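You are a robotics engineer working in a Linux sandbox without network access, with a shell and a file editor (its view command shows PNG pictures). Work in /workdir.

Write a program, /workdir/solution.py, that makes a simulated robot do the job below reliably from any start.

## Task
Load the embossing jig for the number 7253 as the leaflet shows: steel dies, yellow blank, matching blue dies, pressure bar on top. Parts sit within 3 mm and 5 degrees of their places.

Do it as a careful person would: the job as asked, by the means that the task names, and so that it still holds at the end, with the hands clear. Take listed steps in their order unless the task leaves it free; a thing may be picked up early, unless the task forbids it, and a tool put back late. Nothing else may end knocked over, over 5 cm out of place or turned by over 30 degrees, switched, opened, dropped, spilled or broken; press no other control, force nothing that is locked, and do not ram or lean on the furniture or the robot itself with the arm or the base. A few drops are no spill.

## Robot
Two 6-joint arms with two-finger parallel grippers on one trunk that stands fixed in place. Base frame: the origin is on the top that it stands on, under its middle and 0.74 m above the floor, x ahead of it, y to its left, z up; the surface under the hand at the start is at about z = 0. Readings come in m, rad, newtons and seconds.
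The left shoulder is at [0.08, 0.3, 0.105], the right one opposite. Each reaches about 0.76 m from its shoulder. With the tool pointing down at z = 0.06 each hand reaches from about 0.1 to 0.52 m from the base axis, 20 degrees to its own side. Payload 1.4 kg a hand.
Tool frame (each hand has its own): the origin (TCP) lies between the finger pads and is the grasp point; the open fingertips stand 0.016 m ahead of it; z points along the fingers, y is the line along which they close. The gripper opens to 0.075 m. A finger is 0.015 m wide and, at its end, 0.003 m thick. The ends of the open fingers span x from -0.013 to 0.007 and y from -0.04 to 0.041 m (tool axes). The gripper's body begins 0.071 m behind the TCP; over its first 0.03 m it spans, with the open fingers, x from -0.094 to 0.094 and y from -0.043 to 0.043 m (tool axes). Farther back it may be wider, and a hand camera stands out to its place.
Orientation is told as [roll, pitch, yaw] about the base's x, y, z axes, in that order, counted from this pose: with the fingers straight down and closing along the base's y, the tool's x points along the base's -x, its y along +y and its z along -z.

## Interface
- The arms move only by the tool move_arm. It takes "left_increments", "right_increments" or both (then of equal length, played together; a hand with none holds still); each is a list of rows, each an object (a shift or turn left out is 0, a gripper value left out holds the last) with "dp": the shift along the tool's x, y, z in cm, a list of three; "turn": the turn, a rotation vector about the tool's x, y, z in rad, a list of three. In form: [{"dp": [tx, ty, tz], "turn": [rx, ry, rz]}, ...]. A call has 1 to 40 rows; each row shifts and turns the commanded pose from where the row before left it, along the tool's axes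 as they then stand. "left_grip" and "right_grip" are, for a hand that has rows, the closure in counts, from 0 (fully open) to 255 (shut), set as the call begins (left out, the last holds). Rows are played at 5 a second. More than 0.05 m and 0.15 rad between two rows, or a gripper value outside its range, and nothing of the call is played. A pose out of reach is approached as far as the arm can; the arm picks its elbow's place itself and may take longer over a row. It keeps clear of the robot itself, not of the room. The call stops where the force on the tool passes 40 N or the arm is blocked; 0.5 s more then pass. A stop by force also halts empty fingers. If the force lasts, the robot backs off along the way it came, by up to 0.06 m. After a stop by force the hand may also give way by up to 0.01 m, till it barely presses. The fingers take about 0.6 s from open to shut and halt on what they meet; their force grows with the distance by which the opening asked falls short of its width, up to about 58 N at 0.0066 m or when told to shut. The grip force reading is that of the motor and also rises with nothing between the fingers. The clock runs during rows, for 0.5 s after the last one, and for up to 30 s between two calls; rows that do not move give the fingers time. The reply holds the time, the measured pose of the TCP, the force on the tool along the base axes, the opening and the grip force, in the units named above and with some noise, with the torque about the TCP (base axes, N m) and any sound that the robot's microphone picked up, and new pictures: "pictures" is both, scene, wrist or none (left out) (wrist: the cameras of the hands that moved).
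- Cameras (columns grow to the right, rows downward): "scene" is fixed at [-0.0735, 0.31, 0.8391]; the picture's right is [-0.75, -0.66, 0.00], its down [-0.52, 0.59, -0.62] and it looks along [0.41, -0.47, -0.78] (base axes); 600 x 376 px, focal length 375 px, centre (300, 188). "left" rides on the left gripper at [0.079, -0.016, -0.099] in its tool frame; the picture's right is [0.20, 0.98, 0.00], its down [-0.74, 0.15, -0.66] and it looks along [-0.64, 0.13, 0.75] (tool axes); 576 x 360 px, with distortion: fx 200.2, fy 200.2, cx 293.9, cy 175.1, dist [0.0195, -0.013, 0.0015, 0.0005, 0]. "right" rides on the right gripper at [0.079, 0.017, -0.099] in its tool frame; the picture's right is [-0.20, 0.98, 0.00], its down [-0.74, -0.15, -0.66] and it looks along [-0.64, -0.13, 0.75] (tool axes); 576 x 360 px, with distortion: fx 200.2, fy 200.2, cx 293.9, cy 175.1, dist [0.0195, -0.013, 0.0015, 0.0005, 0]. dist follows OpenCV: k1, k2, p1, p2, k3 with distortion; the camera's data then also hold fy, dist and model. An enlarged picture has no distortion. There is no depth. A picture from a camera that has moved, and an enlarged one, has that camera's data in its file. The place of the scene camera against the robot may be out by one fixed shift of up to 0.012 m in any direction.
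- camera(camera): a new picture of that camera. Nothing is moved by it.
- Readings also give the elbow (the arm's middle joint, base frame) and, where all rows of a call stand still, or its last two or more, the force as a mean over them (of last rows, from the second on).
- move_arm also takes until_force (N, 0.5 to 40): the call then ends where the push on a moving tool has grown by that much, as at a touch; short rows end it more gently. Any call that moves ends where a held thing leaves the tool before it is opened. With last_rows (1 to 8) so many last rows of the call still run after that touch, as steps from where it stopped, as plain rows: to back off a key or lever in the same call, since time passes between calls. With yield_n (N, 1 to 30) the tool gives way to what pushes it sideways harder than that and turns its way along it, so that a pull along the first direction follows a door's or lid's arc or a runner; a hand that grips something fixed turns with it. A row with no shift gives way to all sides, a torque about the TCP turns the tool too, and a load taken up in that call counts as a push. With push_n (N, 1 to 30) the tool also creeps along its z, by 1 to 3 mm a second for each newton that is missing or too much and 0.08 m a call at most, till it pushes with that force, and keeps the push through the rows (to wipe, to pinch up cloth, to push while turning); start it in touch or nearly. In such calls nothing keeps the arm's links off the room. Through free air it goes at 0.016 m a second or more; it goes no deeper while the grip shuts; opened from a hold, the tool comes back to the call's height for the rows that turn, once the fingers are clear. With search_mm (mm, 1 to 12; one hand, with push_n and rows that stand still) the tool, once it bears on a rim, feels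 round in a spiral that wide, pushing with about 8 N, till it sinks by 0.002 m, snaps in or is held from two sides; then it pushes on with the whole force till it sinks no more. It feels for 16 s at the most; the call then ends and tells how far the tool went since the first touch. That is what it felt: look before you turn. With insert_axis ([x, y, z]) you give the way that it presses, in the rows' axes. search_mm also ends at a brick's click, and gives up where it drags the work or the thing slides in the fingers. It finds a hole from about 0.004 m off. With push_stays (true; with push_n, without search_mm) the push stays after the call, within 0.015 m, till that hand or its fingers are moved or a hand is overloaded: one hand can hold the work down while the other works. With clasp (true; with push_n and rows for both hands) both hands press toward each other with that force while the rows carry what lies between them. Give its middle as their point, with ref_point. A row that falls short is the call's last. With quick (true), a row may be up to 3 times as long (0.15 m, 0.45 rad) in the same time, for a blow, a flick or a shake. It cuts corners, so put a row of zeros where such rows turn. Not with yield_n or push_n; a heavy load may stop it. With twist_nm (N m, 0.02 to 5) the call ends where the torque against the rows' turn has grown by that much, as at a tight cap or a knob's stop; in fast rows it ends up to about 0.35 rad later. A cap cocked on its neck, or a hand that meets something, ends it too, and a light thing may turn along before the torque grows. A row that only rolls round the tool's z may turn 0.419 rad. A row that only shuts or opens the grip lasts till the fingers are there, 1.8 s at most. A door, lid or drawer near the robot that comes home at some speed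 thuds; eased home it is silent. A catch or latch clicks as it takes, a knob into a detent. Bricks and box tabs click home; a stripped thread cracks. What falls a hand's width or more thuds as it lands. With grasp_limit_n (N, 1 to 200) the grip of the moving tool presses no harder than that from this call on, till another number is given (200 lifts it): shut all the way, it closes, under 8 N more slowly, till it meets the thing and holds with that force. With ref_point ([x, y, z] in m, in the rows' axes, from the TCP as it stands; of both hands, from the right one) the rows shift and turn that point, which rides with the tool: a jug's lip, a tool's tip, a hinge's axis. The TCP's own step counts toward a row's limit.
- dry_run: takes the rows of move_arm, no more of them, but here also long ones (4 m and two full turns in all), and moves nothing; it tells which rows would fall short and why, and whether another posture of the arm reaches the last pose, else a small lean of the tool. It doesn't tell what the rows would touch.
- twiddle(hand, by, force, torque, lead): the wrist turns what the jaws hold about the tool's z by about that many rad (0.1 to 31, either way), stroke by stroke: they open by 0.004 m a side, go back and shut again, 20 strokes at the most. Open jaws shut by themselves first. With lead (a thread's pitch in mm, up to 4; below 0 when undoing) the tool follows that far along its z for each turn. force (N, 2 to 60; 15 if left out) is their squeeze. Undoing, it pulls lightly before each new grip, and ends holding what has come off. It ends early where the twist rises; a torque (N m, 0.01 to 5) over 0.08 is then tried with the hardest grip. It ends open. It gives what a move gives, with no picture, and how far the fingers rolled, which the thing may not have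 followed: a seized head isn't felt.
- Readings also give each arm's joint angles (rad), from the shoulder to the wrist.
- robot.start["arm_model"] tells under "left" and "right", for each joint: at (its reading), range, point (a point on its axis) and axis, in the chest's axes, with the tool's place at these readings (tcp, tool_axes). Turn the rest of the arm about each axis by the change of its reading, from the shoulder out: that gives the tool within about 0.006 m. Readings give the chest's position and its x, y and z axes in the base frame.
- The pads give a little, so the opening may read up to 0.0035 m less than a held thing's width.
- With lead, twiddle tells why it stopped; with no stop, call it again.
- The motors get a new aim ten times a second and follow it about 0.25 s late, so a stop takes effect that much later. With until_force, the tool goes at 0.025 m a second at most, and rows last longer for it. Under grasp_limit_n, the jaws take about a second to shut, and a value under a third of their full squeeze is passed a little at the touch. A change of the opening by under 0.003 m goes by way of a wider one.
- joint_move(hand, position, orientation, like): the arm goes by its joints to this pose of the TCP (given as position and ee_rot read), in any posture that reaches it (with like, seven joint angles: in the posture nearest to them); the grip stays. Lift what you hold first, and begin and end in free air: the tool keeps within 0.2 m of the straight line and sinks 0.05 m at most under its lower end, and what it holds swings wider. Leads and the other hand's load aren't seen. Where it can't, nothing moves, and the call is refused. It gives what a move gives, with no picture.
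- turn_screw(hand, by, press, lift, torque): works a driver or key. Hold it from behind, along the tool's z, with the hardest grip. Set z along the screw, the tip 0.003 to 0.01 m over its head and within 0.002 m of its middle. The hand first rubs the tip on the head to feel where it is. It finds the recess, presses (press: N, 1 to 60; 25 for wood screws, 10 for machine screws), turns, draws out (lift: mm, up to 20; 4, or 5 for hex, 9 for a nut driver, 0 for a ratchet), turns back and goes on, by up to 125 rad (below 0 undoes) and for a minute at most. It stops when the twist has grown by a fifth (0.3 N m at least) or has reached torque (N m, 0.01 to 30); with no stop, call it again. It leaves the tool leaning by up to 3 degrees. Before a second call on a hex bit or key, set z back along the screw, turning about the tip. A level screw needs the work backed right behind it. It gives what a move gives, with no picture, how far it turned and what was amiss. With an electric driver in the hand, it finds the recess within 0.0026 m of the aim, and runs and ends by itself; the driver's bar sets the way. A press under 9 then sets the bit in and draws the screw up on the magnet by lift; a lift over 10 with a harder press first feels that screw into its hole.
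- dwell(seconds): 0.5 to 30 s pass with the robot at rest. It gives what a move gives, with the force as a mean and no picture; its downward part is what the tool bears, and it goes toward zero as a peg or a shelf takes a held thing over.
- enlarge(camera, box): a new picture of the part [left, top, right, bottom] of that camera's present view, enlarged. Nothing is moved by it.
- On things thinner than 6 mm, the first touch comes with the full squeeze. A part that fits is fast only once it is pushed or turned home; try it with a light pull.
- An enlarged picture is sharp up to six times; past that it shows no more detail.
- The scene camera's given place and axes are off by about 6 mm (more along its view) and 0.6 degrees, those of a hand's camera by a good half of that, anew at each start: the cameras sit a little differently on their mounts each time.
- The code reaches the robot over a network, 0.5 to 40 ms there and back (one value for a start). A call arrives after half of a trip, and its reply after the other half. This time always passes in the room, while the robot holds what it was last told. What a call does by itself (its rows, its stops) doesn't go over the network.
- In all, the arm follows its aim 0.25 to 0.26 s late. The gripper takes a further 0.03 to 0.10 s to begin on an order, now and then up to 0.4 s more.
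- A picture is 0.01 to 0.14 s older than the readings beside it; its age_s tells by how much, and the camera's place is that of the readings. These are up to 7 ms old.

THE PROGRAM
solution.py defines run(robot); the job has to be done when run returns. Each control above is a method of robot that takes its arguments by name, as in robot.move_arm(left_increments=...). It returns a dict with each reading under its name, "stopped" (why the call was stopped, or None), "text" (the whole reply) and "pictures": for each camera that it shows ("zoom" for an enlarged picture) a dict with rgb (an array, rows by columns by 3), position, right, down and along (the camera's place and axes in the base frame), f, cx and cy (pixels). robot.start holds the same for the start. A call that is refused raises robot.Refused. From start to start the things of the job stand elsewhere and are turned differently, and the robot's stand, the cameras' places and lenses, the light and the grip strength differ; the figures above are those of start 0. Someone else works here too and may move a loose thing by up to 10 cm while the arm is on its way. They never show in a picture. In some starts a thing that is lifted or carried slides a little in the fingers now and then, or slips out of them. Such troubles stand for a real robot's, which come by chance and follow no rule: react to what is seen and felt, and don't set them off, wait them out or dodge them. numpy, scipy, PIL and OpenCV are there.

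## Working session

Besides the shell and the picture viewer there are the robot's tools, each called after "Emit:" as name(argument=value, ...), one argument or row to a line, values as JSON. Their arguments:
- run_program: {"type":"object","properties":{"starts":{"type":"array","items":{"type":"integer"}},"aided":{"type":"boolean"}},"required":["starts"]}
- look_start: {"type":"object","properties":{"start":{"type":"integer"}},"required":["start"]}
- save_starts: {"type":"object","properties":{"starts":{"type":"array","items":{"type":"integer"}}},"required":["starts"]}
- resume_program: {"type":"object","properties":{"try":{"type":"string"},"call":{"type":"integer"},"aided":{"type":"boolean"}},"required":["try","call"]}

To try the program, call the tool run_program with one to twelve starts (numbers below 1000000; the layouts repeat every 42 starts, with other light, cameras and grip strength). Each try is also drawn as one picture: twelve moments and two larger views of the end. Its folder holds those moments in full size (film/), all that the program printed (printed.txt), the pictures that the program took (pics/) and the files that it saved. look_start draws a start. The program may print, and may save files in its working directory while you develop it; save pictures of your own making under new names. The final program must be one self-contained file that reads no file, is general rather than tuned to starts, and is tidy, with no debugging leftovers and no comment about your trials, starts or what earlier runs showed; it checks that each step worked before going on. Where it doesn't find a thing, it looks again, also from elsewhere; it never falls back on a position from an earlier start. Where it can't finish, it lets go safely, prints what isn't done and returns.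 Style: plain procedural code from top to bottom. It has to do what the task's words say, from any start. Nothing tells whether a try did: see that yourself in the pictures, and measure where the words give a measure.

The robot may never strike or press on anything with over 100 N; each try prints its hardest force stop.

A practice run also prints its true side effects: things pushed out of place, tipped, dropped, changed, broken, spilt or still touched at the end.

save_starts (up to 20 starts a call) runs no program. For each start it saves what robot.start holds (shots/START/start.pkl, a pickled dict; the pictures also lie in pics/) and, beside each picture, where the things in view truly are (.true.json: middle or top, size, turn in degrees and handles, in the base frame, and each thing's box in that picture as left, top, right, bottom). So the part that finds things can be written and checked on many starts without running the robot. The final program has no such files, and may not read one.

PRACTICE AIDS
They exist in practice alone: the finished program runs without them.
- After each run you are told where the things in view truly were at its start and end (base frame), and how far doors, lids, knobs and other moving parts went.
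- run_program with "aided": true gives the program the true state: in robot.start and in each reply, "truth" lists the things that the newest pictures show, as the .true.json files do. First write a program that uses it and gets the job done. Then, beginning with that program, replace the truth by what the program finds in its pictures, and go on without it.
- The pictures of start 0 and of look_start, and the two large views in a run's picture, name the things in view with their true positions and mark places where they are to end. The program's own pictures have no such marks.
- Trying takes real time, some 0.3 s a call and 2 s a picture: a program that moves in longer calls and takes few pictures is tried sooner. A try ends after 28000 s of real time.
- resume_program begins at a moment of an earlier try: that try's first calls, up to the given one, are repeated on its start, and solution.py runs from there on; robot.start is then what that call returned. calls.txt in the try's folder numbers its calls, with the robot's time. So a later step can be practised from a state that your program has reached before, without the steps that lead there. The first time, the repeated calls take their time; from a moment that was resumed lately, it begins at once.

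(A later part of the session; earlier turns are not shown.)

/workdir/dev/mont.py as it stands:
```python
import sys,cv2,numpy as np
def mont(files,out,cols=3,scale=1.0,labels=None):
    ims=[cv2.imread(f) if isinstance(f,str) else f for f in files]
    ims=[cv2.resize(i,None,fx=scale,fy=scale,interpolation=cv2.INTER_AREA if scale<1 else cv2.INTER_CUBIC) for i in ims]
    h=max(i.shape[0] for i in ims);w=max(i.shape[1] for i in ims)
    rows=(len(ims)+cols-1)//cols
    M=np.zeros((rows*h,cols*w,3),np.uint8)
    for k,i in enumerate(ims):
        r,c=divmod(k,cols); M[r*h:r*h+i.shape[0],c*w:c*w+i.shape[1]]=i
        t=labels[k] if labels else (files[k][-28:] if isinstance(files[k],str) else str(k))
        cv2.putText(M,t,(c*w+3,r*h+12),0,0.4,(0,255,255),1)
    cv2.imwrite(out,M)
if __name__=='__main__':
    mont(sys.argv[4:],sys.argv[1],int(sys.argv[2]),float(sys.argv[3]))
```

```bash
cd /workdir/dev; cat src/f_run.py; cat dbg.py opt.py build.sh ld.py show.py
```

```text
# ---------------------------------------------------------------- picking up

ON_PINS = [0.004, 0.004, 0.004, 0.04, 0.04, 0.04]
# Where a part may have got to in the fingers: shifts along the tool's x and z, and a turn about its y.
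SLIDES = [(-0.008, 0, 0), (0.008, 0, 0), (0, 0.005, 0)] + [(0, 0, turn) for turn in (-0.15, 0.15, -0.3, 0.3, -0.5, 0.5)]


def sight(bot, hand, name, first=False):
    """Measures a part from close by; where it no longer lies as last seen, looks round for it."""
    guess, kind = bot.things[name], kind_of(name)
    view = look(bot, hand, apply(guess, corners(name, 0.025 if first else 0.01)))
    if not first:
        seen, found = name, fit_around(bot, [view], name, guess, ON_TABLE, 0.004, 1)
    elif kind in DIES:
        seen, found = identify(view, kind, guess[:3, 3])
    else:
        guesses = [long_match(view, name, raised(guess, z - guess[2, 3])) for z in {rest_height(name), 0}]
        fits = [fit_thing(bot, [view], name, frame, ON_TABLE, 0.008) for frame in guesses]
        seen, found = name, max(fits, key=lambda found: found.quality)
    if seen != name or found.quality < 0.45:
        del bot.things[name]
        scan(bot, hand, [name])
        raise Trouble(f'the {name} does not lie where it was seen')
    frame, z = found.pose, rest_height(name) if found.pose[2, 3] > rest_height(name) / 2 else 0
    if first and abs(frame[2, 3] - z) < 0.008 and name != 'bar':
        frame = learn(bot, hand, name, found, z)
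    bot.things[name] = lying(*frame[:3, 3], yaw_of(frame))


def squared(name, held):
    """A part's pose in the tool's frame, set square and central between the pads, and how far it may be off that."""
    axis = held[:3, abs(held[1, :2]).argmax()]
    turn = np.cross(axis * np.sign(axis[1]), [0, 1, 0]) * ([0, 0, 1] if name == 'blank' else 1)
    axes = rotation(turn) @ held[:3, :3]
    shifts, turns = [0.006, 0.0007, 0.004], [0.04 if name == 'blank' else 0.01, 0.08, 0.01]
    return pose(axes, held[:3, 3] * [1, 0, 1]), np.sqrt(np.square([shifts, turns]) @ axes ** 2).ravel()


def landmark(held):
    """The point of the held part, in the tool's frame, by which the camera best tells where it is."""
    if held.name != 'bar':
        return held.pose[:3, 3]
    holes = apply(held.pose, [[0, y, SIZE['bar'][2]] for y, _ in HOLES['bar']])
    return holes[holes[:, 0].argmin()]


def check_hold(bot):
    """Gives the held part up for lost if the fingers have closed past its width."""
    held = bot.held
    if held and opening(bot, held.hand) < min(held.span, SIZE[kind_of(held.name)][0]) - 0.008:
        bot.held = None
        bot.things.pop(held.name, None)
        raise Trouble(f'the {held.name} has slipped out of the fingers')


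def see_held(bot, view=None):
    """Measures how the part lies in the fingers."""
    check_hold(bot)
    held, tool = bot.held, tool_pose(bot, bot.held.hand)
    views = [view or look(bot, held.hand, apply(tool @ held.pose, corners(held.name, 0.015)))]
    if held.name == 'bar':
        hole, middle = landmark(held), held.pose[:3, 3]
        views += [look(bot, held.hand, apply(tool, [point])) for point in (hole, middle + 0.6 * (middle - hole))]
    guess, spread = squared(held.name, held.pose)
    best = fit(views, held.name, tool @ guess, spread, 0.004)
    for x, z, turn in SLIDES if best.quality < 0.6 else []:
        found = fit(views, held.name, tool @ pose(ry(turn), [x, 0, z]) @ guess, spread, 0.005)
        best = found if found.quality > best.quality + 0.03 else best
    if best.quality < 0.35:
        raise Trouble(f'the {held.name} cannot be made out in the fingers')
    held.pose = pose(place=held.bias) @ inverse(tool) @ best.pose


def pick(bot, name):
    hand, grasp = choose_grasp(bot, name)
    planned = bot.things[name]
    travel(bot, hand, viewpoint(bot, hand, name, grasp), grasp.wide)
    sight(bot, hand, name, first=True)
    if distance(bot.things[name], planned) > 0.03 or np.cos(yaw_of(bot.things[name]) - yaw_of(planned)) < 0.98:
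        raise Trouble(f'the {name} has been moved')
    bot.failed.append((name, hand, grasp))
    if kind_of(name) not in DIES:
        travel(bot, hand, within_reach(bot, hand, raised(bot.things[name] @ grasp.tool, 0.035)))
        sight(bot, hand, name)
    for height in (0.018, 0.001, 0, 0):
        goal = raised(bot.things[name] @ grasp.tool, height)
        if tool_pose(bot, hand)[2, 3] < goal[2, 3] + 0.001:
            move(bot, hand, [raised(goal, 0.008)], step=0.005)
        lower(bot, hand, goal, 0.005)
        sight(bot, hand, name)
        miss = (tool_pose(bot, hand) - bot.things[name] @ grasp.tool)[:3, 3]
        if np.linalg.norm(miss[:2]) < 0.003 and -0.003 < miss[2] < 0.0018:
            break
    if np.linalg.norm(miss[:2]) > 0.005 or abs(miss[2]) > 0.004:
        raise Trouble(f'the fingers have not got down beside the {name}')
    in_tool = inverse(tool_pose(bot, hand)) @ bot.things[name]
    grip(bot, hand, 0.0, grasp_limit_n=30 if name == 'blank' else 200)
    if not grasp.span - 0.006 < opening(bot, hand) < grasp.wide - 0.002:
        grip(bot, hand, grasp.wide)
        raise Trouble(f'the fingers have missed the {name}')
    bot.held = SimpleNamespace(name=name, hand=hand, pose=squared(name, in_tool)[0], span=grasp.span, bias=np.zeros(3))
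    lift(bot, hand, 0.028)
    see_held(bot)
    bot.failed.pop()


# ---------------------------------------------------------------- putting down

# Offsets, along the tool's x and y and in units of the part's play, for one attempt on the pins after another.
ATTEMPTS = [(0, 0), (0, 0), (1, 0), (-1, 0), (0, 0), (0, 0.8), (0, -0.8), (2, 0), (-2, 0)]


def let_go(bot, extra):
    """Opens the fingers by a little and takes them up and away."""
    held = bot.held
    move(bot, held.hand, [raised(tool_pose(bot, held.hand), -0.0005)], free=False)
    bot.things[held.name] = tool_pose(bot, held.hand) @ held.pose
    grip(bot, held.hand, opening(bot, held.hand) + extra)
    bot.held = None
    lift(bot, held.hand, 0.035)


def set_aside(bot):
    """Puts the held part on a free place of the table from which it can go on to the jig."""
    held, refused = bot.held, []
    for place in resting_places(bot, held.hand, held.name, held.pose)[:200]:
        if len(refused) > 5:
            break
        if any(distance(place, other) < 0.06 for other in refused):
            continue
        path = route(bot, held.hand, tool_pose(bot, held.hand), raised(place @ inverse(held.pose), 0.035), held.span,
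                     held.name, held.pose)
        refused.append(place)
        if not path or not clear_of_robot(bot, held.hand, path + [place @ inverse(held.pose)]):
            continue
        travel(bot, held.hand, path[-1])
        see_held(bot)
        lower(bot, held.hand, raised(place @ inverse(held.pose), 0.01), 0.009)
        sink(bot, held.hand, raised(place @ inverse(held.pose), -0.008))
        if (tool_pose(bot, held.hand) @ held.pose)[2, 3] > 0.01:
            lift(bot, held.hand, 0.03)
            continue
        let_go(bot, 0.016)
        frame = bot.things[held.name]
        bot.things[held.name] = lying(*frame[:2, 3], 0, yaw_of(frame))
        return
    raise Trouble(f'there is no free place for the {held.name}')


def see_work(bot, hand, name, frame, doubt):
    """Measures the jig, with a part at this pose on or over it; returns the view of the part."""
    views = [look(bot, hand, apply(frame, corners(name, 0.018))),
             look(bot, hand, apply(bot.things['jig'], corners('jig', 0.015)))]
    bot.things[name] = frame
    found = fit_around(bot, views, 'jig', bot.things['jig'], [0.015, 0.015, 0.006, 0.02, 0.02, 0.04], doubt)
    if found.quality < 0.45:
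        del bot.things['jig']
        raise Trouble('the jig does not stand where it was seen')
    bot.things['jig'] = learn(bot, hand, 'jig', found, FEET) if doubt > 0.005 else found.pose
    views[0].pose = tool_pose(bot, hand) @ bot.arms[hand].mount
    return views[0]


def ends_in_jig(bot, name, frame):
    """Where the holes of a part at this pose, or the ends of the blank, lie in the jig's frame."""
    ends = [[0, y, 0] for y, _ in HOLES.get(kind_of(name), [(0.1, 0), (-0.1, 0)])]
    return apply(inverse(bot.things['jig']) @ frame, ends)


def see_both(bot, doubt=0.004):
    """Measures the jig and the held part; returns the heights of the part's ends in the jig's frame."""
    check_hold(bot)
    held = bot.held
    see_held(bot, see_work(bot, held.hand, held.name, tool_pose(bot, held.hand) @ held.pose, doubt))
    return ends_in_jig(bot, held.name, tool_pose(bot, held.hand) @ held.pose)[:, 2]


def pass_tops(bot, slot, top):
    """Steers the held part by sight past the tops of the pins or posts at this height.

    Where it comes to rest on them, their height tells by how much the camera misjudges its distance.
    """
    held = bot.held
    name, hand, play_of = held.name, held.hand, [0.0011 if kind_of(held.name) in DIES else 0.0022, 0.0011]
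    for attempt in ATTEMPTS:
        offset = pose(place=tool_pose(bot, hand)[:3, :2] @ np.multiply(attempt, play_of) * [1, 1, 0])
        lower(bot, hand, offset @ over_slot(bot, name, slot, held.pose, top + 0.008), 0.003)
        see_both(bot)
        lower(bot, hand, offset @ over_slot(bot, name, slot, held.pose, top + 0.002), 0.002)
        move(bot, hand, [offset @ over_slot(bot, name, slot, held.pose, top - 0.008)], step=0.002, rest=2, free=False)
        height = see_both(bot).max()
        if height < top - 0.0035:
            return
        if name != 'blank' and height < top + 0.005:
            ray = landmark(held) - bot.arms[hand].mount[:3, 3]
            shift = 0.8 * (top - 0.0003 - height) * ray / (tool_pose(bot, hand)[2, :3] @ ray)
            held.bias, held.pose = held.bias + shift, pose(place=shift) @ held.pose
        lift(bot, hand, top + HOVER - height)
    raise Trouble(f'the {name} does not find its way over the pins')


def insert(bot, slot):
    """Brings the held part over its pins, lowers it to its seat and lets go."""
    held = bot.held
    travel(bot, held.hand, over_slot(bot, held.name, slot, held.pose))
    see_both(bot, 0.012)
    if slot_for(bot, held.hand, held.name, held.pose, 0.01) is None:
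        raise Trouble(f'the {held.name} has turned too far in the fingers')
    for top in tops_for(held.name):
        pass_tops(bot, slot, top)
    for _ in range(3):
        sink(bot, held.hand, over_slot(bot, held.name, slot, held.pose, slot[2, 3] - 0.001))
        if see_both(bot).mean() < slot[2, 3] + 0.003:
            return let_go(bot, 0.007)
        move(bot, held.hand, [raised(tool_pose(bot, held.hand), 0.003)], step=0.002, free=False)
    raise Trouble(f'the {held.name} sticks on the pins')


def check_seat(bot, hand, name, slot):
    """Notes the part as loaded if it is seen to sit in its place."""
    view = see_work(bot, hand, name, bot.things['jig'] @ slot, 0.004)
    found = fit_thing(bot, [view], name, bot.things[name], ON_PINS, 0.006)
    off = ends_in_jig(bot, name, found.pose) - ends_in_jig(bot, name, bot.things['jig'] @ slot)
    if found.quality < 0.35 or abs(off).max() > (0.0035 if kind_of(name) in DIES else 0.007):
        bot.things[name] = found.pose
        raise Trouble(f'the {name} does not sit in its place')
    bot.loaded[name] = slot
    del bot.things[name]


# ---------------------------------------------------------------- the job

def back_off(bot):
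    """After a trouble: takes a hand that is low up and away, and looks for a part that it has lost."""
    for hand in HANDS:
        if not bot.arms[hand].parked and tool_pose(bot, hand)[2, 3] < 0.085:
            lift(bot, hand, min(0.105 - tool_pose(bot, hand)[2, 3], 0.06))
    check_hold(bot)


def load(bot, name):
    """Takes one part to its place in the jig, beginning anew after each trouble."""
    troubled = False
    for _ in range(14):
        try:
            if troubled:
                troubled = False
                back_off(bot)
            find(bot, 'jig')
            if not bot.held:
                find(bot, name)
                pick(bot, name)
            hand = bot.held.hand
            place = slot_for(bot, hand, name, bot.held.pose)
            if place is None:
                set_aside(bot)
                continue
            insert(bot, place[1])
            check_seat(bot, hand, name, place[1])
            return True
        except (Trouble, bot.robot.Refused) as trouble:
            print(f'{name}: {trouble}.')
            troubled = True
    return False


def run(robot):
    bot = new_bot(robot)
    survey(bot)
    for name in ORDER:
        if not load(bot, name):
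            break
    for hand in HANDS:
        park(bot, hand)
    missing = [name for name in ORDER if name not in bot.loaded]
    print('Not done: ' + ', '.join(missing) + '.' if missing else 'The jig is loaded.')


# ======================= development wrapper =======================
import pickle as _pk, time as _tm, traceback as _tb, os as _os, sys as _sys
np.set_printoptions(precision=1, suppress=True, linewidth=170)
BUDGET = 1500
_D = SimpleNamespace(calls=0, c0=0, n=0, bot=None, t0=_tm.time(), truth={}, log=[])
_print = print
def _p(*a):
    with open('dbg.txt', 'a') as f: _print('[%3d %4.0f]' % (_D.calls, _tm.time() - _D.t0), *a, file=f)
def print(*a): _p('!!', *a); _print('[%d]' % _D.calls, *a)
def _fmt(T): return '%s r%s y%.1f' % (1000 * T[:3, 3], np.degrees([-T[1, 2], T[0, 2]]), np.degrees(yaw_of(T)))
class _R:
    def __init__(s, r): s.r = r; s.start = r.start; s.Refused = r.Refused
    def __getattr__(s, k):
        f = getattr(s.r, k)
        def g(**a):
            if _D.calls - _D.c0 > BUDGET: _p('BUDGET'); raise SystemExit
            _D.calls += 1; o = f(**a)
            if o.get('truth'): _D.last_truth = o['truth']
            if k == 'dry_run' and 'short' in o['text']: _p('dry', o['text'][:200])
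            if k == 'move_arm' and ('sound' in o['text'] or 'short' in o['text'] or o['stopped']): _p('MOVE', o['stopped'], [l for l in o['text'].split('\n') if 'sound' in l or 'short' in l or 'stopped' in l])
            return o
        return g
_play = play
def play(bot, hand, rows, width=None, **o):
    try: _play(bot, hand, rows, width, **o)
    finally: _D.log.append(('move', dict(id=_D.calls, hand=hand, rows=len(rows), cmd=joints_for(hand, bot.arms[hand].command), q=read_joints(bot, hand), F=bot.reading[hand + '_contact_force'], w=opening(bot, hand), t=bot.reading['time_s'], by=_sys._getframe(2).f_code.co_name)))
_look = look
def look(bot, camera, points=None):
    v = _look(bot, camera, points); v.id = _D.calls; v.camera = camera
    d = dict(vars(v)); d.pop('maps'); d['rgb'] = cv2.imencode('.jpg', v.rgb.astype(np.uint8), [cv2.IMWRITE_JPEG_QUALITY, 98, cv2.IMWRITE_JPEG_SAMPLING_FACTOR, cv2.IMWRITE_JPEG_SAMPLING_FACTOR_444])[1]; d['clear'] = cv2.imencode('.png', v.clear.astype(np.uint8))[1]
    d['truth'] = getattr(_D, 'last_truth', None); d['cast'] = bot.lenses[camera].cast.copy()
    if camera in HANDS: d.update(tool=tool_pose(bot, camera), q=read_joints(bot, camera), side=bot.arms[camera].side.copy(), width=opening(bot, camera))
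    _D.log.append(('view', d)); return v
_fit = fit
def fit(views, name, guess, spread, doubt, riders={}, screens={}):
    f = _fit(views, name, guess, spread, doubt, riders, screens)
    _D.log.append(('fit', dict(views=[v.id for v in views], poses=[v.pose.copy() for v in views], name=name, guess=guess, spread=spread, doubt=doubt, riders=dict(riders), screens=dict(screens), pose=f.pose, quality=f.quality, by=[n for n in (_sys._getframe(i).f_code.co_name for i in (2, 3, 4, 5)) if n not in ('fit_thing', 'fit_around', '<listcomp>')][0], error=getattr(f, 'error', None))))
    if VERBOSE > 1: _p('   fit', name, 'q%.2f' % f.quality, getattr(f, 'count', 0), _fmt(f.pose), 'moved', 1000 * (f.pose - guess)[:3, 3])
    return f
_KIND = {'steel': 'steel die', 'blue': 'nylon die', 'blank': 'plate blank', 'bar': 'pressure bar', 'jig': 'embossing jig'}
def _true(name, T):
    t = getattr(_D, 'last_truth', None)
    if isinstance(t, dict): t = t.get('things')
    c = [x for x in t or [] if x['name'] == _KIND[kind_of(name)]]
    if not c: return ''
    x = min(c, key=lambda x: np.linalg.norm(np.array(x['centre']) - T[:3, 3]))
    return 'TRUE[%d %d z%d y%d t%d]' % (1000 * x['centre'][0], 1000 * x['centre'][1], 1000 * x['foot_top_z'][0], x['yaw'], x['tilt'])
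def _wrap(name, after):
    f = globals()[name]
    def g(*a, **k):
        r = f(*a, **k); after(r, *a, **k); return r
    globals()[name] = g
VERBOSE = 1
_wrap('find_mount', lambda r, b, h: _p('mount', h, 1000 * b.arms[h].mount[:3, 3]))
_wrap('calibrate', lambda r, b, h: _p('calib', h, np.degrees(b.model[8 * HANDS.index(h):][:8]), _fmt(b.things['jig'])))
_wrap('choose_grasp', lambda r, b, n: _p('GRASP', n, r[0], 'cost %.1f span %.0f' % (r[1].cost, r[1].span * 1000), 'z-axis', 100 * r[1].tool[:3, 2], 'at', _fmt(b.things[n])))
_wrap('see_held', lambda r, b, v=None: None if v is not None else _p(' held', 1000 * b.held.pose[:3, 3], np.degrees(turn_of(b.held.pose @ pose(DOWN @ rz(np.pi / 2 * round(yaw_of(inverse(b.held.pose) @ pose(DOWN)) / (np.pi / 2)))))), 'w%.1f' % (1000 * opening(b, b.held.hand))))
def _both(r, b, d=0):
    T = inverse(b.things['jig']) @ tool_pose(b, b.held.hand) @ b.held.pose
    s = min(slots(b.held.name), key=lambda s: np.linalg.norm(s[:2, :2] - T[:2, :2])); fs = [e for k, e in _D.log[-60:] if k == 'fit' and e['views'][0] >= _D.calls - 3]
    _p(' both z', 1000 * r, 'rel', _fmt(inverse(s) @ T), 'q', *['%.2f' % max(e['quality'] for e in fs if e['name'] == n) for n in ('jig', b.held.name)], 'Fz %.0f' % b.reading[b.held.hand + '_contact_force'][2], 'in', 1000 * b.held.pose[:3, 3], _true(b.held.name, tool_pose(b, b.held.hand) @ b.held.pose))
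_wrap('see_both', _both)
_wrap('sight', lambda r, b, h, n, first=False: _p(' sight', _fmt(b.things[n]), _true(n, b.things[n]), 'tool', 1000 * (inverse(b.things[n]) @ tool_pose(b, h))[:3, 3], 'q%.2f' % _D.log[-1][1]['quality']))
_wrap('set_aside', lambda r, b: _p(' aside'))
_wrap('check_seat', lambda r, b, h, n, s: _p('SEATED', n, _fmt(inverse(b.things['jig'] @ s) @ _D.log[-1][1]['pose']), 'q%.2f' % _D.log[-1][1]['quality'], 'jig', _fmt(b.things['jig'])))
def _state(bot, tag):
    d = dict(vars(bot)); d['robot'] = None; d['reading'] = {k: v for k, v in bot.reading.items() if k != 'pictures'}; d['failed'] = []
    _pk.dump((d, _D.calls), open('state_%s.pkl' % tag.replace(' ', ''), 'wb'))
_wrap('new_bot', lambda r, x: setattr(_D, 'bot', r))
def _after_survey(r, b):
    for n, T in b.things.items(): _p('  thing', n, _fmt(T)) if VERBOSE > 0 else None
    _p('survey found', len(b.things)); cv2.imwrite('floor.png', np.clip(obstacles(b, [], 0) * 2500, 0, 255).astype(np.uint8).T[::-1, ::-1])
_wrap('survey', _after_survey)
_load = load
def load(bot, name):
    if name in bot.loaded: return True
    if STOP == name: raise SystemExit
    _state(bot, name); _p('=== LOAD', name, 'call', _D.calls); return _load(bot, name)
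_run = run
RESUME = None; STOP = None
def run(robot):
    global new_bot, survey
    robot = _R(robot); _D.t0 = _tm.time()
    if RESUME:
        d, _D.calls = _pk.load(open(RESUME, 'rb')); bot = SimpleNamespace(**d); bot.robot = robot; _D.bot = bot; _D.c0 = _D.calls
        new_bot = lambda r: bot; survey = lambda b: None
    try: _run(robot)
    except SystemExit: pass
    except Exception: print(_tb.format_exc())
    _p('end'); _state(_D.bot, 'end'); _pk.dump(_D.log, open('log.pkl', 'wb'))
VERBOSE=1; STOP=None; BUDGET=900
#!/bin/bash
# build.sh [extra dev files]
cd /workdir/dev; cat src/[a-z]_*.py > sol.py; cat sol.py "$@" > ../solution.py
import pickle, cv2, numpy as np, sol
from sol import *
np.set_printoptions(precision=1, suppress=True, linewidth=170)
def fmt(T): return '%s r%s y%.1f' % (1000 * T[:3, 3], np.degrees([-T[1, 2], T[0, 2]]), np.degrees(yaw_of(T)))
def load_log(path):
    L=pickle.load(open(path,'rb'))
    return {d['id']:d for k,d in L if k=='view'}, [d for k,d in L if k=='fit']
def view(d, pose_=None):
    rgb=cv2.imdecode(d['rgb'],1)
    v=make_view(dict(rgb=rgb,f=d['f'],cx=d['centre'][0],cy=d['centre'][1]), d['pose'] if pose_ is None else pose_, d['cast'].copy())
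    v.clear=cv2.imdecode(d['clear'],0).astype(np.float32); v.id=d['id']
    return v
def draw(v,name=None,frame=None,riders={},scale=1,mask=True,screens={}):
    im=cv2.resize(v.rgb[...,::-1].astype(np.uint8),None,fx=scale,fy=scale,interpolation=cv2.INTER_CUBIC)
    if mask:
        c=cv2.findContours((cv2.resize(v.clear,None,fx=scale,fy=scale)<0.5).astype(np.uint8),cv2.RETR_LIST,cv2.CHAIN_APPROX_SIMPLE)[0]
        cv2.drawContours(im,c,-1,(255,0,255),1)
    if name:
        for piece,where in {name:frame,**{p:frame@s for p,s in riders.items()}}.items():
            for pts,t,n,col,rule in edges(piece,apply(inverse(where),v.pose[:3,3]),piece!=name):
                if not len(pts): continue
                for p in project(v,apply(where,pts)):
                    if abs(p).max()<1e4: cv2.circle(im,(int(p[0]*scale*16-8),int(p[1]*scale*16-8)),12,{'rim':(0,0,255),'foot':(0,255,255),'crease':(255,255,0),'hole':(0,255,0),'pin':(255,0,255)}[rule],-1,cv2.LINE_AA,4)
    return im
from ld import *
from mont import mont
import sys
# show.py cols scale run:start:view[:name] ...
ims=[];lab=[];cache={}
for a in sys.argv[3:]:
    r,s,i,*n=a.split(':')
    if (r,s) not in cache: cache[r,s]=load_log(f'../runs/{r}_start{s}/log.pkl')
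    V,F=cache[r,s]; i=int(i)
    while i not in V: i-=1
    fs=[f for f in F if i in f['views'] and (not n or f['name'].startswith(n[0]))]
    v=view(V[i]); sc=float(sys.argv[2])
    if fs:
        last=[f for f in fs if f['name']==fs[-1]['name'] and f['by']==fs[-1]['by']]
        f=max(last,key=lambda f:f['quality']) if last[-1]['by']!='identify' else last[-1]
        v.pose=f['poses'][f['views'].index(i)]
        ims.append(draw(v,f['name'],f['pose'],f['riders'],scale=sc)); lab.append(f"{r}:{s}:{i} {f['name']} q{f['quality']:.2f} {f['by']}")
    else: ims.append(draw(v,scale=sc)); lab.append(f'{r}:{s}:{i}')
mont(ims,'o1.png',int(sys.argv[1]),1,lab)
```

```bash
cd /workdir; for s in 1 2 3 6; do echo "--- $s"; sed -n '/=== LOAD bar/,$p' runs/016_start$s/dbg.txt | head -30 | cut -c1-220; done
```

```text
--- 1
[533  776] === LOAD bar call 533
[534  776] GRASP bar right cost 1.9 span 18 z-axis [ 10.3  17.4 -97.9] at [ 535.  -132.5    0. ] r[-0.  0.] y13.9
[536  782]  sight [ 528.6 -143.3   -1.4] r[-0.  0.] y13.6 TRUE[517 -129 z0 y104 t0] tool [ -7.2 -94.3  94.1] q0.77
[538  784]  sight [ 527.6 -150.7    8.2] r[-0.  0.] y13.5 TRUE[517 -129 z0 y104 t0] tool [-0.2  5.9 44. ] q0.78
[540  786]  sight [ 527.3 -136.1   -0.9] r[-0.  0.] y13.6 TRUE[517 -129 z0 y104 t0] tool [ -7.6 -13.1  40.4] q0.77
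[545  790]  sight [ 525.6 -129.2   -2.9] r[-0.  0.] y13.6 TRUE[517 -129 z0 y104 t0] tool [-1.7 -6.2 22.2] q0.81
[547  792]  sight [ 525.8 -129.2   -2.9] r[-0.  0.] y13.6 TRUE[517 -129 z0 y104 t0] tool [-1.1  0.2 18. ] q0.81
[552  798]  held [ 1.6  0.8 11.4] [ -18.5    0.3 -178.8] w17.8
[557  806]  both z [69.7 74.5] rel [-4.6 -3.3 25.1] r[-1.2  0.7] y0.0 q 0.89 0.84 Fz -4 in [ 1.3  0.9 11. ] TRUE[319 -29 z71 y72 t2]
[561  810]  both z [70.  74.5] rel [-4.7 -3.1 25.2] r[-1.1  0.6] y0.0 q 0.89 0.83 Fz -4 in [ 1.1  0.9 10.9] TRUE[319 -29 z71 y72 t2]
[569  828]  both z [71.  72.1] rel [-3.7 -1.4 24.5] r[-0.3  0. ] y0.1 q 0.84 0.83 Fz 7 in [ 0.9  1.1 10.5] TRUE[321 -28 z71 y71 t1]
[575  836]  both z [71.8 73.8] rel [-0.5  2.  25.8] r[-0.5 -0.1] y0.3 q 0.87 0.84 Fz -6 in [ 0.7  1.  10.8] TRUE[324 -26 z72 y72 t1]
[583  853]  both z [70.4 72. ] rel [ 0.8 -0.4 24.2] r[-0.4 -0.7] y0.1 q 0.89 0.83 Fz 7 in [ 0.5  1.  10.8] TRUE[325 -29 z71 y71 t0]
[589  861]  both z [70.4 72.1] rel [-0.5 -1.9 24.3] r[-0.4  0.5] y-0.1 q 0.88 0.84 Fz -2 in [ 0.4  1.  10.9] TRUE[323 -30 z71 y71 t2]
[596  877]  both z [69.9 71.9] rel [-0.3 -3.8 23.9] r[-0.5 -0.1] y-0.2 q 0.88 0.84 Fz 8 in [ 0.2  1.  11. ] TRUE[322 -32 z71 y71 t1]
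[602  885]  both z [70.8 72.3] rel [-1.7 -2.2 24.6] r[-0.4  0.4] y0.1 q 0.86 0.85 Fz -5 in [-0.1  1.1 10.9] TRUE[322 -30 z71 y71 t1]
[609  904]  both z [69.5 72.1] rel [-0.9 -0.7 23.8] r[-0.6  0.1] y-0.1 q 0.87 0.85 Fz 8 in [-0.3  1.  11.3] TRUE[323 -30 z71 y71 t1]
[615  918]  both z [70.6 71.9] rel [-0.6  0.5 24.3] r[-0.3 -0. ] y0.0 q 0.87 0.84 Fz -2 in [-0.5  1.1 11. ] TRUE[324 -29 z71 y71 t1]
[622  958]  both z [70.2 71.5] rel [-0.6  1.  23.8] r[-0.3 -0.7] y0.0 q 0.85 0.83 Fz 7 in [-0.7  1.1 11.1] TRUE[323 -29 z71 y71 t0]
[628  973]  both z [67.5 67.5] rel [-1.9 -1.  20.5] r[-0.   0.6] y0.4 q 0.87 0.92 Fz -4 in [ 0.4 -0.2 15.2] TRUE[320 -30 z71 y71 t1]
[633  988]  both z [67.3 71.9] rel [-2.4  1.8 22.6] r[-1.1 -0.3] y0.1 q 0.86 0.87 Fz 6 in [-1.1  0.9 11.8] TRUE[321 -29 z71 y71 t0]
[639 1003]  both z [70.1 71.8] rel [-3.5 -0.7 24. ] r[-0.4  0.2] y-0.1 q 0.87 0.83 Fz -3 in [-1.5  1.1 11.4] TRUE[320 -30 z71 y71 t1]
[646 1028]  both z [67.5 65.6] rel [ 0.6 -1.2 19.5] r[0.5 0.9] y-0.0 q 0.87 0.91 Fz 6 in [-0.3 -0.2 15.3] TRUE[322 -32 z71 y71 t1]
[652 1039]  both z [68.7 76.9] rel [ 0.9 -0.6 25.8] r[-2.  0.] y-0.5 q 0.90 0.83 Fz -4 in [-9.6  0.4 16.5] TRUE[320 -40 z74 y71 t1]
[660 1061]  both z [53.4 64.6] rel [-1.7 -0.4 12. ] r[-2.8  0.6] y0.7 q 0.87 0.87 Fz 0 in [-12.3  -0.6  21.3] TRUE[316 -43 z59 y72 t3]
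[666 1071]  both z [71.7 73.7] rel [-0.6  3.5 25.7] r[-0.5  0.4] y0.4 q 0.90 0.87 Fz -4 in [-11.6  -0.4  20.5] TRUE[318 -39 z76 y72 t1]
[673 1085]  both z [66.5 65.3] rel [-0.   6.4 18.9] r[ 0.3 -0.1] y0.1 q 0.88 0.82 Fz 3 in [-13.3  -0.4  21. ] TRUE[319 -38 z71 y71 t0]
[674 1090] !! bar: the bar does not find its way over the pins.
[679 1099]  both z [78.4 80.5] rel [-2.8  2.6 32.4] r[-0.5  0.2] y-0.3 q 0.93 0.82 Fz -4 in [-19.   -0.6  24.2] TRUE[313 -47 z84 y71 t1]
[685 1107]  both z [76.4 80. ] rel [-1.7  3.6 31.2] r[-0.9 -0.6] y-0.3 q 0.89 0.70 Fz -4 in [-24.7   0.7  22.5] TRUE[314 -51 z80 y71 t0]
--- 2
[576  881] === LOAD bar call 576
[577  881] GRASP bar right cost 0.4 span 18 z-axis [ -0.  -17.4 -98.5] at [ 501.8 -172.1    0. ] r[-0.  0.] y167.6
[579  888]  sight [ 503.3 -172.2    3.3] r[-0.  0.] y168.5 TRUE[506 -163 z0 y79 t0] tool [  2.6 104.4  91.5] q0.92
[581  894]  sight [ 503.1 -173.2    1.6] r[-0.  0.] y169.0 TRUE[506 -163 z0 y79 t0] tool [-0.9  1.  57.5] q0.98
[586  900]  sight [ 502.1 -173.8    1.6] r[-0.  0.] y169.0 TRUE[506 -163 z0 y79 t0] tool [ 1.  -0.7 35.2] q0.96
[591  909]  sight [ 501.7 -173.9    2.1] r[-0.  0.] y168.9 TRUE[506 -163 z0 y79 t0] tool [ 0.1 -0.8 19. ] q0.90
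[596  926]  held [ 4.   0.8 18.4] [ -14.8    0.2 -179.3] w17.4
[601  942]  both z [75.8 71.4] rel [ 4.3  1.5 26.6] r[ 1.1 -1.6] y0.1 q 0.94 0.88 Fz -3 in [ 3.9  0.8 18.1] TRUE[342 -25 z71 y90 t2]
[605  951]  both z [76.  71.6] rel [ 4.4  1.5 26.8] r[ 1.1 -1.6] y0.1 q 0.93 0.88 Fz -3 in [ 3.9  0.9 18. ] TRUE[342 -25 z71 y90 t2]
[612  975]  both z [69.2 70.6] rel [ 1.  -1.6 22.9] r[-0.4  0.6] y0.0 q 0.92 0.88 Fz 3 in [ 3.7  0.9 18. ] TRUE[345 -22 z71 y90 t0]
[617  987]  both z [74.1 72.7] rel [  0.3 -19.9  26.4] r[0.3 0.7] y-0.1 q 0.93 0.86 Fz -5 in [-14.9   0.   25.7] TRUE[345 -24 z78 y90 t1]
[624 1007]  both z [65.9 65.4] rel [ -0.5 -11.6  18.7] r[0.1 0.7] y0.1 q 0.92 0.81 Fz 2 in [-24.8  -0.1  27.6] TRUE[346 -42 z71 y90 t0]
[631 1020]  both z [66.9 68.4] rel [ 0.8 -6.4 20.7] r[-0.4 -1.1] y0.1 q 0.92 0.86 Fz -4 in [-34.2  -0.9  33.2] TRUE[344 -58 z77 y90 t1]
[636 1032]  both z [60.6 61.1] rel [  0.7 -12.   13.9] r[-0.1 -0.5] y0.0 q 0.90 0.78 Fz -2 in [-44.   -1.1  35.2] TRUE[344 -62 z70 y90 t0]
[645 1073]  both z [60.9 41.3] rel [ -0.9 -13.8   4.1] r[4.8 1.4] y-0.1 q 0.91 0.76 Fz 4 in [-52.8  -1.2  41.3] TRUE[345 -71 z52 y90 t6]
[653 1109]  both z [63. 41.] rel [-1.6 -7.   5. ] r[5.4 1.3] y0.1 q 0.88 0.73 Fz 5 in [-53.5  -1.3  47.4] TRUE[346 -82 z51 y90 t6]
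[661 1145]  both z [64.1 45.8] rel [ -1.4 -11.2   7.9] r[4.5 0.9] y-0.1 q 0.90 0.65 Fz 1 in [-57.3  -1.3  55.1] TRUE[346 -86 z55 y90 t5]
[662 1149] !! bar: the bar sticks on the pins.
[667 1159]  both z [79.6 72.6] rel [ 2.3 -3.5 29.1] r[ 1.7 -0.4] y-0.1 q 0.90 0.63 Fz -4 in [-67.   -1.2  59.6] TRUE[342 -105 z79 y90 t2]
[673 1167]  both z [73.3 72.3] rel [-0.3 -3.1 25.8] r[0.2 0.1] y-0.3 q 0.90 0.62 Fz -4 in [-69.9  -1.4  61.5] TRUE[344 -109 z78 y90 t1]
[681 1183]  both z [64.6 64.3] rel [-0.9 -4.  17.4] r[0.1 0.3] y0.1 q 0.87 0.61 Fz 1 in [-72.9  -1.4  63.1] TRUE[345 -112 z69 y90 t1]
[689 1196]  both z [75.4 75.8] rel [-0.8  3.1 28.6] r[-0.1  0. ] y-0.1 q 0.86 0.61 Fz -3 in [-67.3  -1.   59. ] TRUE[345 -112 z79 y90 t0]
[698 1216]  both z [65.8 61.7] rel [-0.3  1.3 16.8] r[ 1.  -0.1] y-0.4 q 0.85 0.62 Fz 4 in [-65.2  -1.1  59.2] TRUE[345 -108 z67 y89 t1]
[705 1231]  both z [73.2 70.3] rel [ 3.2  0.4 24.7] r[ 0.7 -0.3] y0.4 q 0.89 0.62 Fz -5 in [-65.7  -1.4  60.3] TRUE[342 -109 z76 y90 t1]
[713 1248]  both z [65.6 66.8] rel [ 1.1  3.7 19.2] r[-0.3  0. ] y0.2 q 0.87 0.62 Fz 2 in [-64.9  -1.1  59.2] TRUE[344 -111 z71 y90 t0]
[720 1260]  both z [76.1 79.6] rel [ -0.3 -13.2  30.9] r[-0.9  0. ] y0.1 q 0.89 0.60 Fz -3 in [-79.7  -1.1  67.4] TRUE[345 -111 z82 y90 t0]
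[730 1278]  both z [64.5 65.3] rel [  1.2 -13.6  17.9] r[-0.2 -0.1] y-0.2 q 0.89 0.56 Fz 4 in [-90.1  -0.9  72.4] TRUE[343 -122 z68 y89 t1]
[737 1291]  both z [73.6 72.1] rel [ 2.3 -2.6 25.9] r[ 0.4 -0.3] y0.0 q 0.87 0.55 Fz -4 in [-90.4  -0.9  72.4] TRUE[342 -133 z76 y90 t2]
[745 1307]  both z [65.2 64.9] rel [-1.7 -2.1 18.1] r[0.1 0.3] y-0.2 q 0.85 0.54 Fz -0 in [-92.5  -0.9  73.5] TRUE[346 -136 z68 y89 t1]
[753 1320]  both z [73.5 73.5] rel [ 1.6  0.8 26.5] r[ 0.  -0.2] y-0.2 q 0.88 0.54 Fz -4 in [-90.5  -0.8  72. ] TRUE[343 -136 z76 y89 t1]
--- 3
[537  801] === LOAD bar call 537
[538  801] GRASP bar right cost 0.4 span 18 z-axis [ -0.  -17.4 -98.5] at [ 453.2 -154.7    0. ] r[0. 0.] y-179.1
[540  804]  sight [ 454.9 -163.5    2.4] r[0. 0.] y-179.2 TRUE[448 -160 z0 y-89 t0] tool [ 1.2 96.1 88.8] q0.91
[542  807]  sight [ 454.1 -158.5    1.8] r[0. 0.] y-178.9 TRUE[448 -160 z0 y-89 t0] tool [ 0.   6.1 56.4] q0.98
[547  810]  sight [ 454.  -158.4    0.9] r[0. 0.] y-178.9 TRUE[448 -160 z0 y-89 t0] tool [-1.  -1.2 38.7] q0.99
[552  814]  sight [ 453.6 -158.1    0.8] r[0. 0.] y-178.8 TRUE[448 -160 z0 y-89 t0] tool [-0.  -0.3 20.1] q0.98
[557  820]  held [ 2.4 -0.3 22. ] [ 14.3   0.5 179.4] w17.5
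[562  831]  both z [81.3 77.9] rel [-4.2 -2.6 32.6] r[0.8 0.6] y-0.3 q 0.91 0.87 Fz -4 in [ 2.5 -0.1 21. ] TRUE[254 -67 z82 y165 t1]
[568  837]  both z [72.3 73. ] rel [-0.3  0.8 25.7] r[-0.2  0.3] y0.2 q 0.87 0.89 Fz -4 in [ 2.6 -0.1 20.9] TRUE[251 -62 z77 y165 t0]
[576  850]  both z [70.7 67.3] rel [ 1.1  1.1 22. ] r[ 0.8 -0.5] y-0.1 q 0.86 0.83 Fz 5 in [ 2.5  0.3 19. ] TRUE[252 -61 z71 y165 t0]
[581  856]  both z [71.2 67.9] rel [ -0.9 -13.2  22.5] r[ 0.8 -0.3] y-0.1 q 0.87 0.85 Fz -6 in [-10.8  -0.9  28.3] TRUE[251 -62 z78 y165 t0]
[587  867]  both z [67.8 57.2] rel [-0.8 -7.4 15.5] r[ 2.6 -0.2] y-0.7 q 0.86 0.88 Fz -0 in [-18.   -0.8  29.1] TRUE[238 -59 z71 y165 t0]
[593  874]  both z [76.2 70.3] rel [ 0.4 -5.6 26.2] r[ 1.5 -0.1] y-0.2 q 0.89 0.82 Fz -4 in [-29.5  -1.5  34.9] TRUE[224 -53 z79 y165 t2]
[602  888]  both z [65.8 59.8] rel [  2.5 -11.5  15.8] r[ 1.5 -0.1] y0.8 q 0.88 0.65 Fz -2 in [-42.9  -0.8  37. ] TRUE[216 -51 z71 y166 t1]
[609  900]  both z [69.7 74.5] rel [ -1.9 -21.4  25.1] r[-1.2 -0.1] y0.3 q 0.91 0.70 Fz -5 in [-62.1  -1.1  43.2] TRUE[205 -51 z77 y165 t2]
[616  917]  both z [66.2 58.5] rel [ 1.9 -8.2 15.3] r[ 1.9 -0. ] y0.1 q 0.90 0.62 Fz -1 in [-68.   -0.9  44.6] TRUE[188 -43 z70 y165 t1]
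[623  939]  both z [70.  73.9] rel [-0.9 -6.  25. ] r[-0.9  0.1] y0.1 q 0.89 0.64 Fz -4 in [-75.   -1.2  48.2] TRUE[177 -42 z76 y165 t2]
[630  964]  both z [61.3 63.1] rel [-1.  -6.9 15.2] r[-0.4  0.1] y0.1 q 0.87 0.59 Fz 0 in [-81.5  -1.3  50.3] TRUE[172 -41 z69 y165 t2]
[637  981]  both z [79.  74.2] rel [ 2.5  1.8 29.6] r[1.2 0. ] y-0.1 q 0.86 0.57 Fz -4 in [-75.4  -0.7  45.5] TRUE[171 -38 z82 y165 t1]
[647 1004]  both z [67.3 57.1] rel [ 1.  -1.3 15.2] r[ 2.5 -0.1] y0.3 q 0.88 0.59 Fz 3 in [-74.6  -0.3  48.4] TRUE[173 -41 z68 y165 t1]
[654 1018]  both z [71.1 72.7] rel [ -2.7 -12.3  24.9] r[-0.4 -0.1] y-0.3 q 0.84 0.59 Fz -4 in [-88.8  -0.9  56.4] TRUE[167 -41 z77 y165 t1]
[661 1034]  both z [62.4 64.2] rel [ -0.  -12.3  16.3] r[-0.4 -0.1] y0.4 q 0.84 0.51 Fz 3 in [-100.    -1.    60.5] TRUE[156 -36 z69 y165 t1]
[668 1048]  both z [77.9 79.3] rel [-2.6 -5.4 31.6] r[-0.4 -0.8] y-1.1 q 0.78 0.54 Fz -2 in [-94.4  -0.7  59.9] TRUE[155 -36 z83 y164 t1]
[678 1066]  both z [64.7 42.9] rel [ 3.7 -9.7  6.8] r[ 5.3 -0.1] y0.3 q 0.85 0.49 Fz 2 in [-91.5  -0.8  75.5] TRUE[155 -32 z58 y165 t5]
[685 1078]  both z [76.8 71.7] rel [ 0.8 -6.9 27.2] r[ 1.3 -1.1] y-0.5 q 0.71 0.58 Fz -2 in [-86.3  -1.2  77.4] TRUE[155 -33 z81 y164 t0]
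[687 1081] MOVE None ["right hand out of reach, approached as far as the arm can: row 1 (row 1: the arm would meet the robot's body; short by 0.006 m and 0.017 rad)"]
[689 1083] MOVE None ["right hand out of reach, approached as far as the arm can: row 1 (row 1: the arm would meet the robot's body; short by 0.005 m and 0.0 rad)"]
[690 1084] MOVE None ["right hand out of reach, approached as far as the arm can: row 1 (row 1: the arm would meet the robot's body; short by 0.005 m and 0.0 rad)"]
[695 1095]  both z [75.2 69.5] rel [ 3.  -4.9 25.4] r[ 1.4 -0.4] y0.2 q 0.71 0.49 Fz -2 in [-82.2  -0.6  79.4] TRUE[156 -32 z76 y165 t1]
[696 1097] !! bar: the bar does not find its way over the pins.
--- 6
[532  778] === LOAD bar call 532
[533  778] GRASP bar right cost 0.4 span 18 z-axis [ -0.  -17.4 -98.5] at [ 523.6 -263.9    0. ] r[-0.  0.] y5.8
[536  785]  sight [ 520.5 -261.4   -0.3] r[-0.  0.] y5.7 TRUE[512 -273 z0 y-85 t0] tool [-31.2  96.9  92.6] q0.62
[538  788]  sight [ 520.3 -262.4    1.9] r[-0.  0.] y5.5 TRUE[512 -273 z0 y-85 t0] tool [ 1.4  0.3 54.7] q0.76
[543  791]  sight [ 520.3 -260.1    1.6] r[-0.  0.] y5.6 TRUE[512 -273 z0 y-85 t0] tool [-0.8 -2.5 37.6] q0.72
[548  794]  sight [ 519.9 -255.1    2.3] r[-0.  0.] y5.9 TRUE[512 -273 z0 y-85 t0] tool [ 0.  -5.6 19.8] q0.66
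[552  798]  sight [ 519.9 -255.1    2. ] r[-0.  0.] y5.9 TRUE[512 -273 z0 y-85 t0] tool [-0.4 -0.7 20.8] q0.66
[557  803]  held [ 4.9 -0.1 24.1] [ -14.7   -0.1 -179.3] w17.5
[562  812]  both z [79.7 77.6] rel [-2.7 -0.8 31.7] r[0.5 1.3] y-0.1 q 0.94 0.88 Fz -4 in [ 4.9 -0.2 24.4] TRUE[280 -90 z81 y-26 t2]
[568  819]  both z [74.9 74.6] rel [-0.1  1.5 27.8] r[0.1 0.3] y0.3 q 0.95 0.92 Fz -5 in [ 4.9 -0.2 24.3] TRUE[279 -87 z79 y-26 t1]
[577  831]  both z [65.4 68.4] rel [ 0.6  1.2 19.9] r[-0.7 -0.4] y0.6 q 0.92 0.94 Fz 4 in [ 4.9 -0.1 23.7] TRUE[279 -86 z71 y-25 t0]
[583  839]  both z [75.2 74.5] rel [-0.  -6.6 27.9] r[ 0.2 -0.3] y-0.1 q 0.94 0.94 Fz -4 in [-3.8 -0.5 28. ] TRUE[278 -86 z81 y-26 t0]
[591  847]  both z [58.8 60.2] rel [-0.6 -4.  12.5] r[-0.3 -0.5] y0.0 q 0.92 0.94 Fz -5 in [-8.3 -0.5 28.6] TRUE[271 -83 z65 y-26 t0]
[597  858]  both z [45.4 47.5] rel [-0.3 -7.9 -0.5] r[-0.5  0.3] y-0.1 q 0.90 0.96 Fz -4 in [-12.9  -0.6  29.5] TRUE[271 -83 z53 y-26 t1]
[602  867] SEATED bar [-0.2  1.  -0.3] r[-0.5 -0.2] y-0.1 q0.74 jig [276.8 -76.    5.8] r[0.3 0.3] y155.0
[603  870] !! The jig is loaded.
[603  870] end
```

```bash
cd /workdir/dev; python3 show.py 3 1.0 016:1:559:bar 016:1:560:bar 016:1:561:bar 016:1:562:bar 016:1:563:bar 016:1:564:bar
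```

```text
(no output)
```

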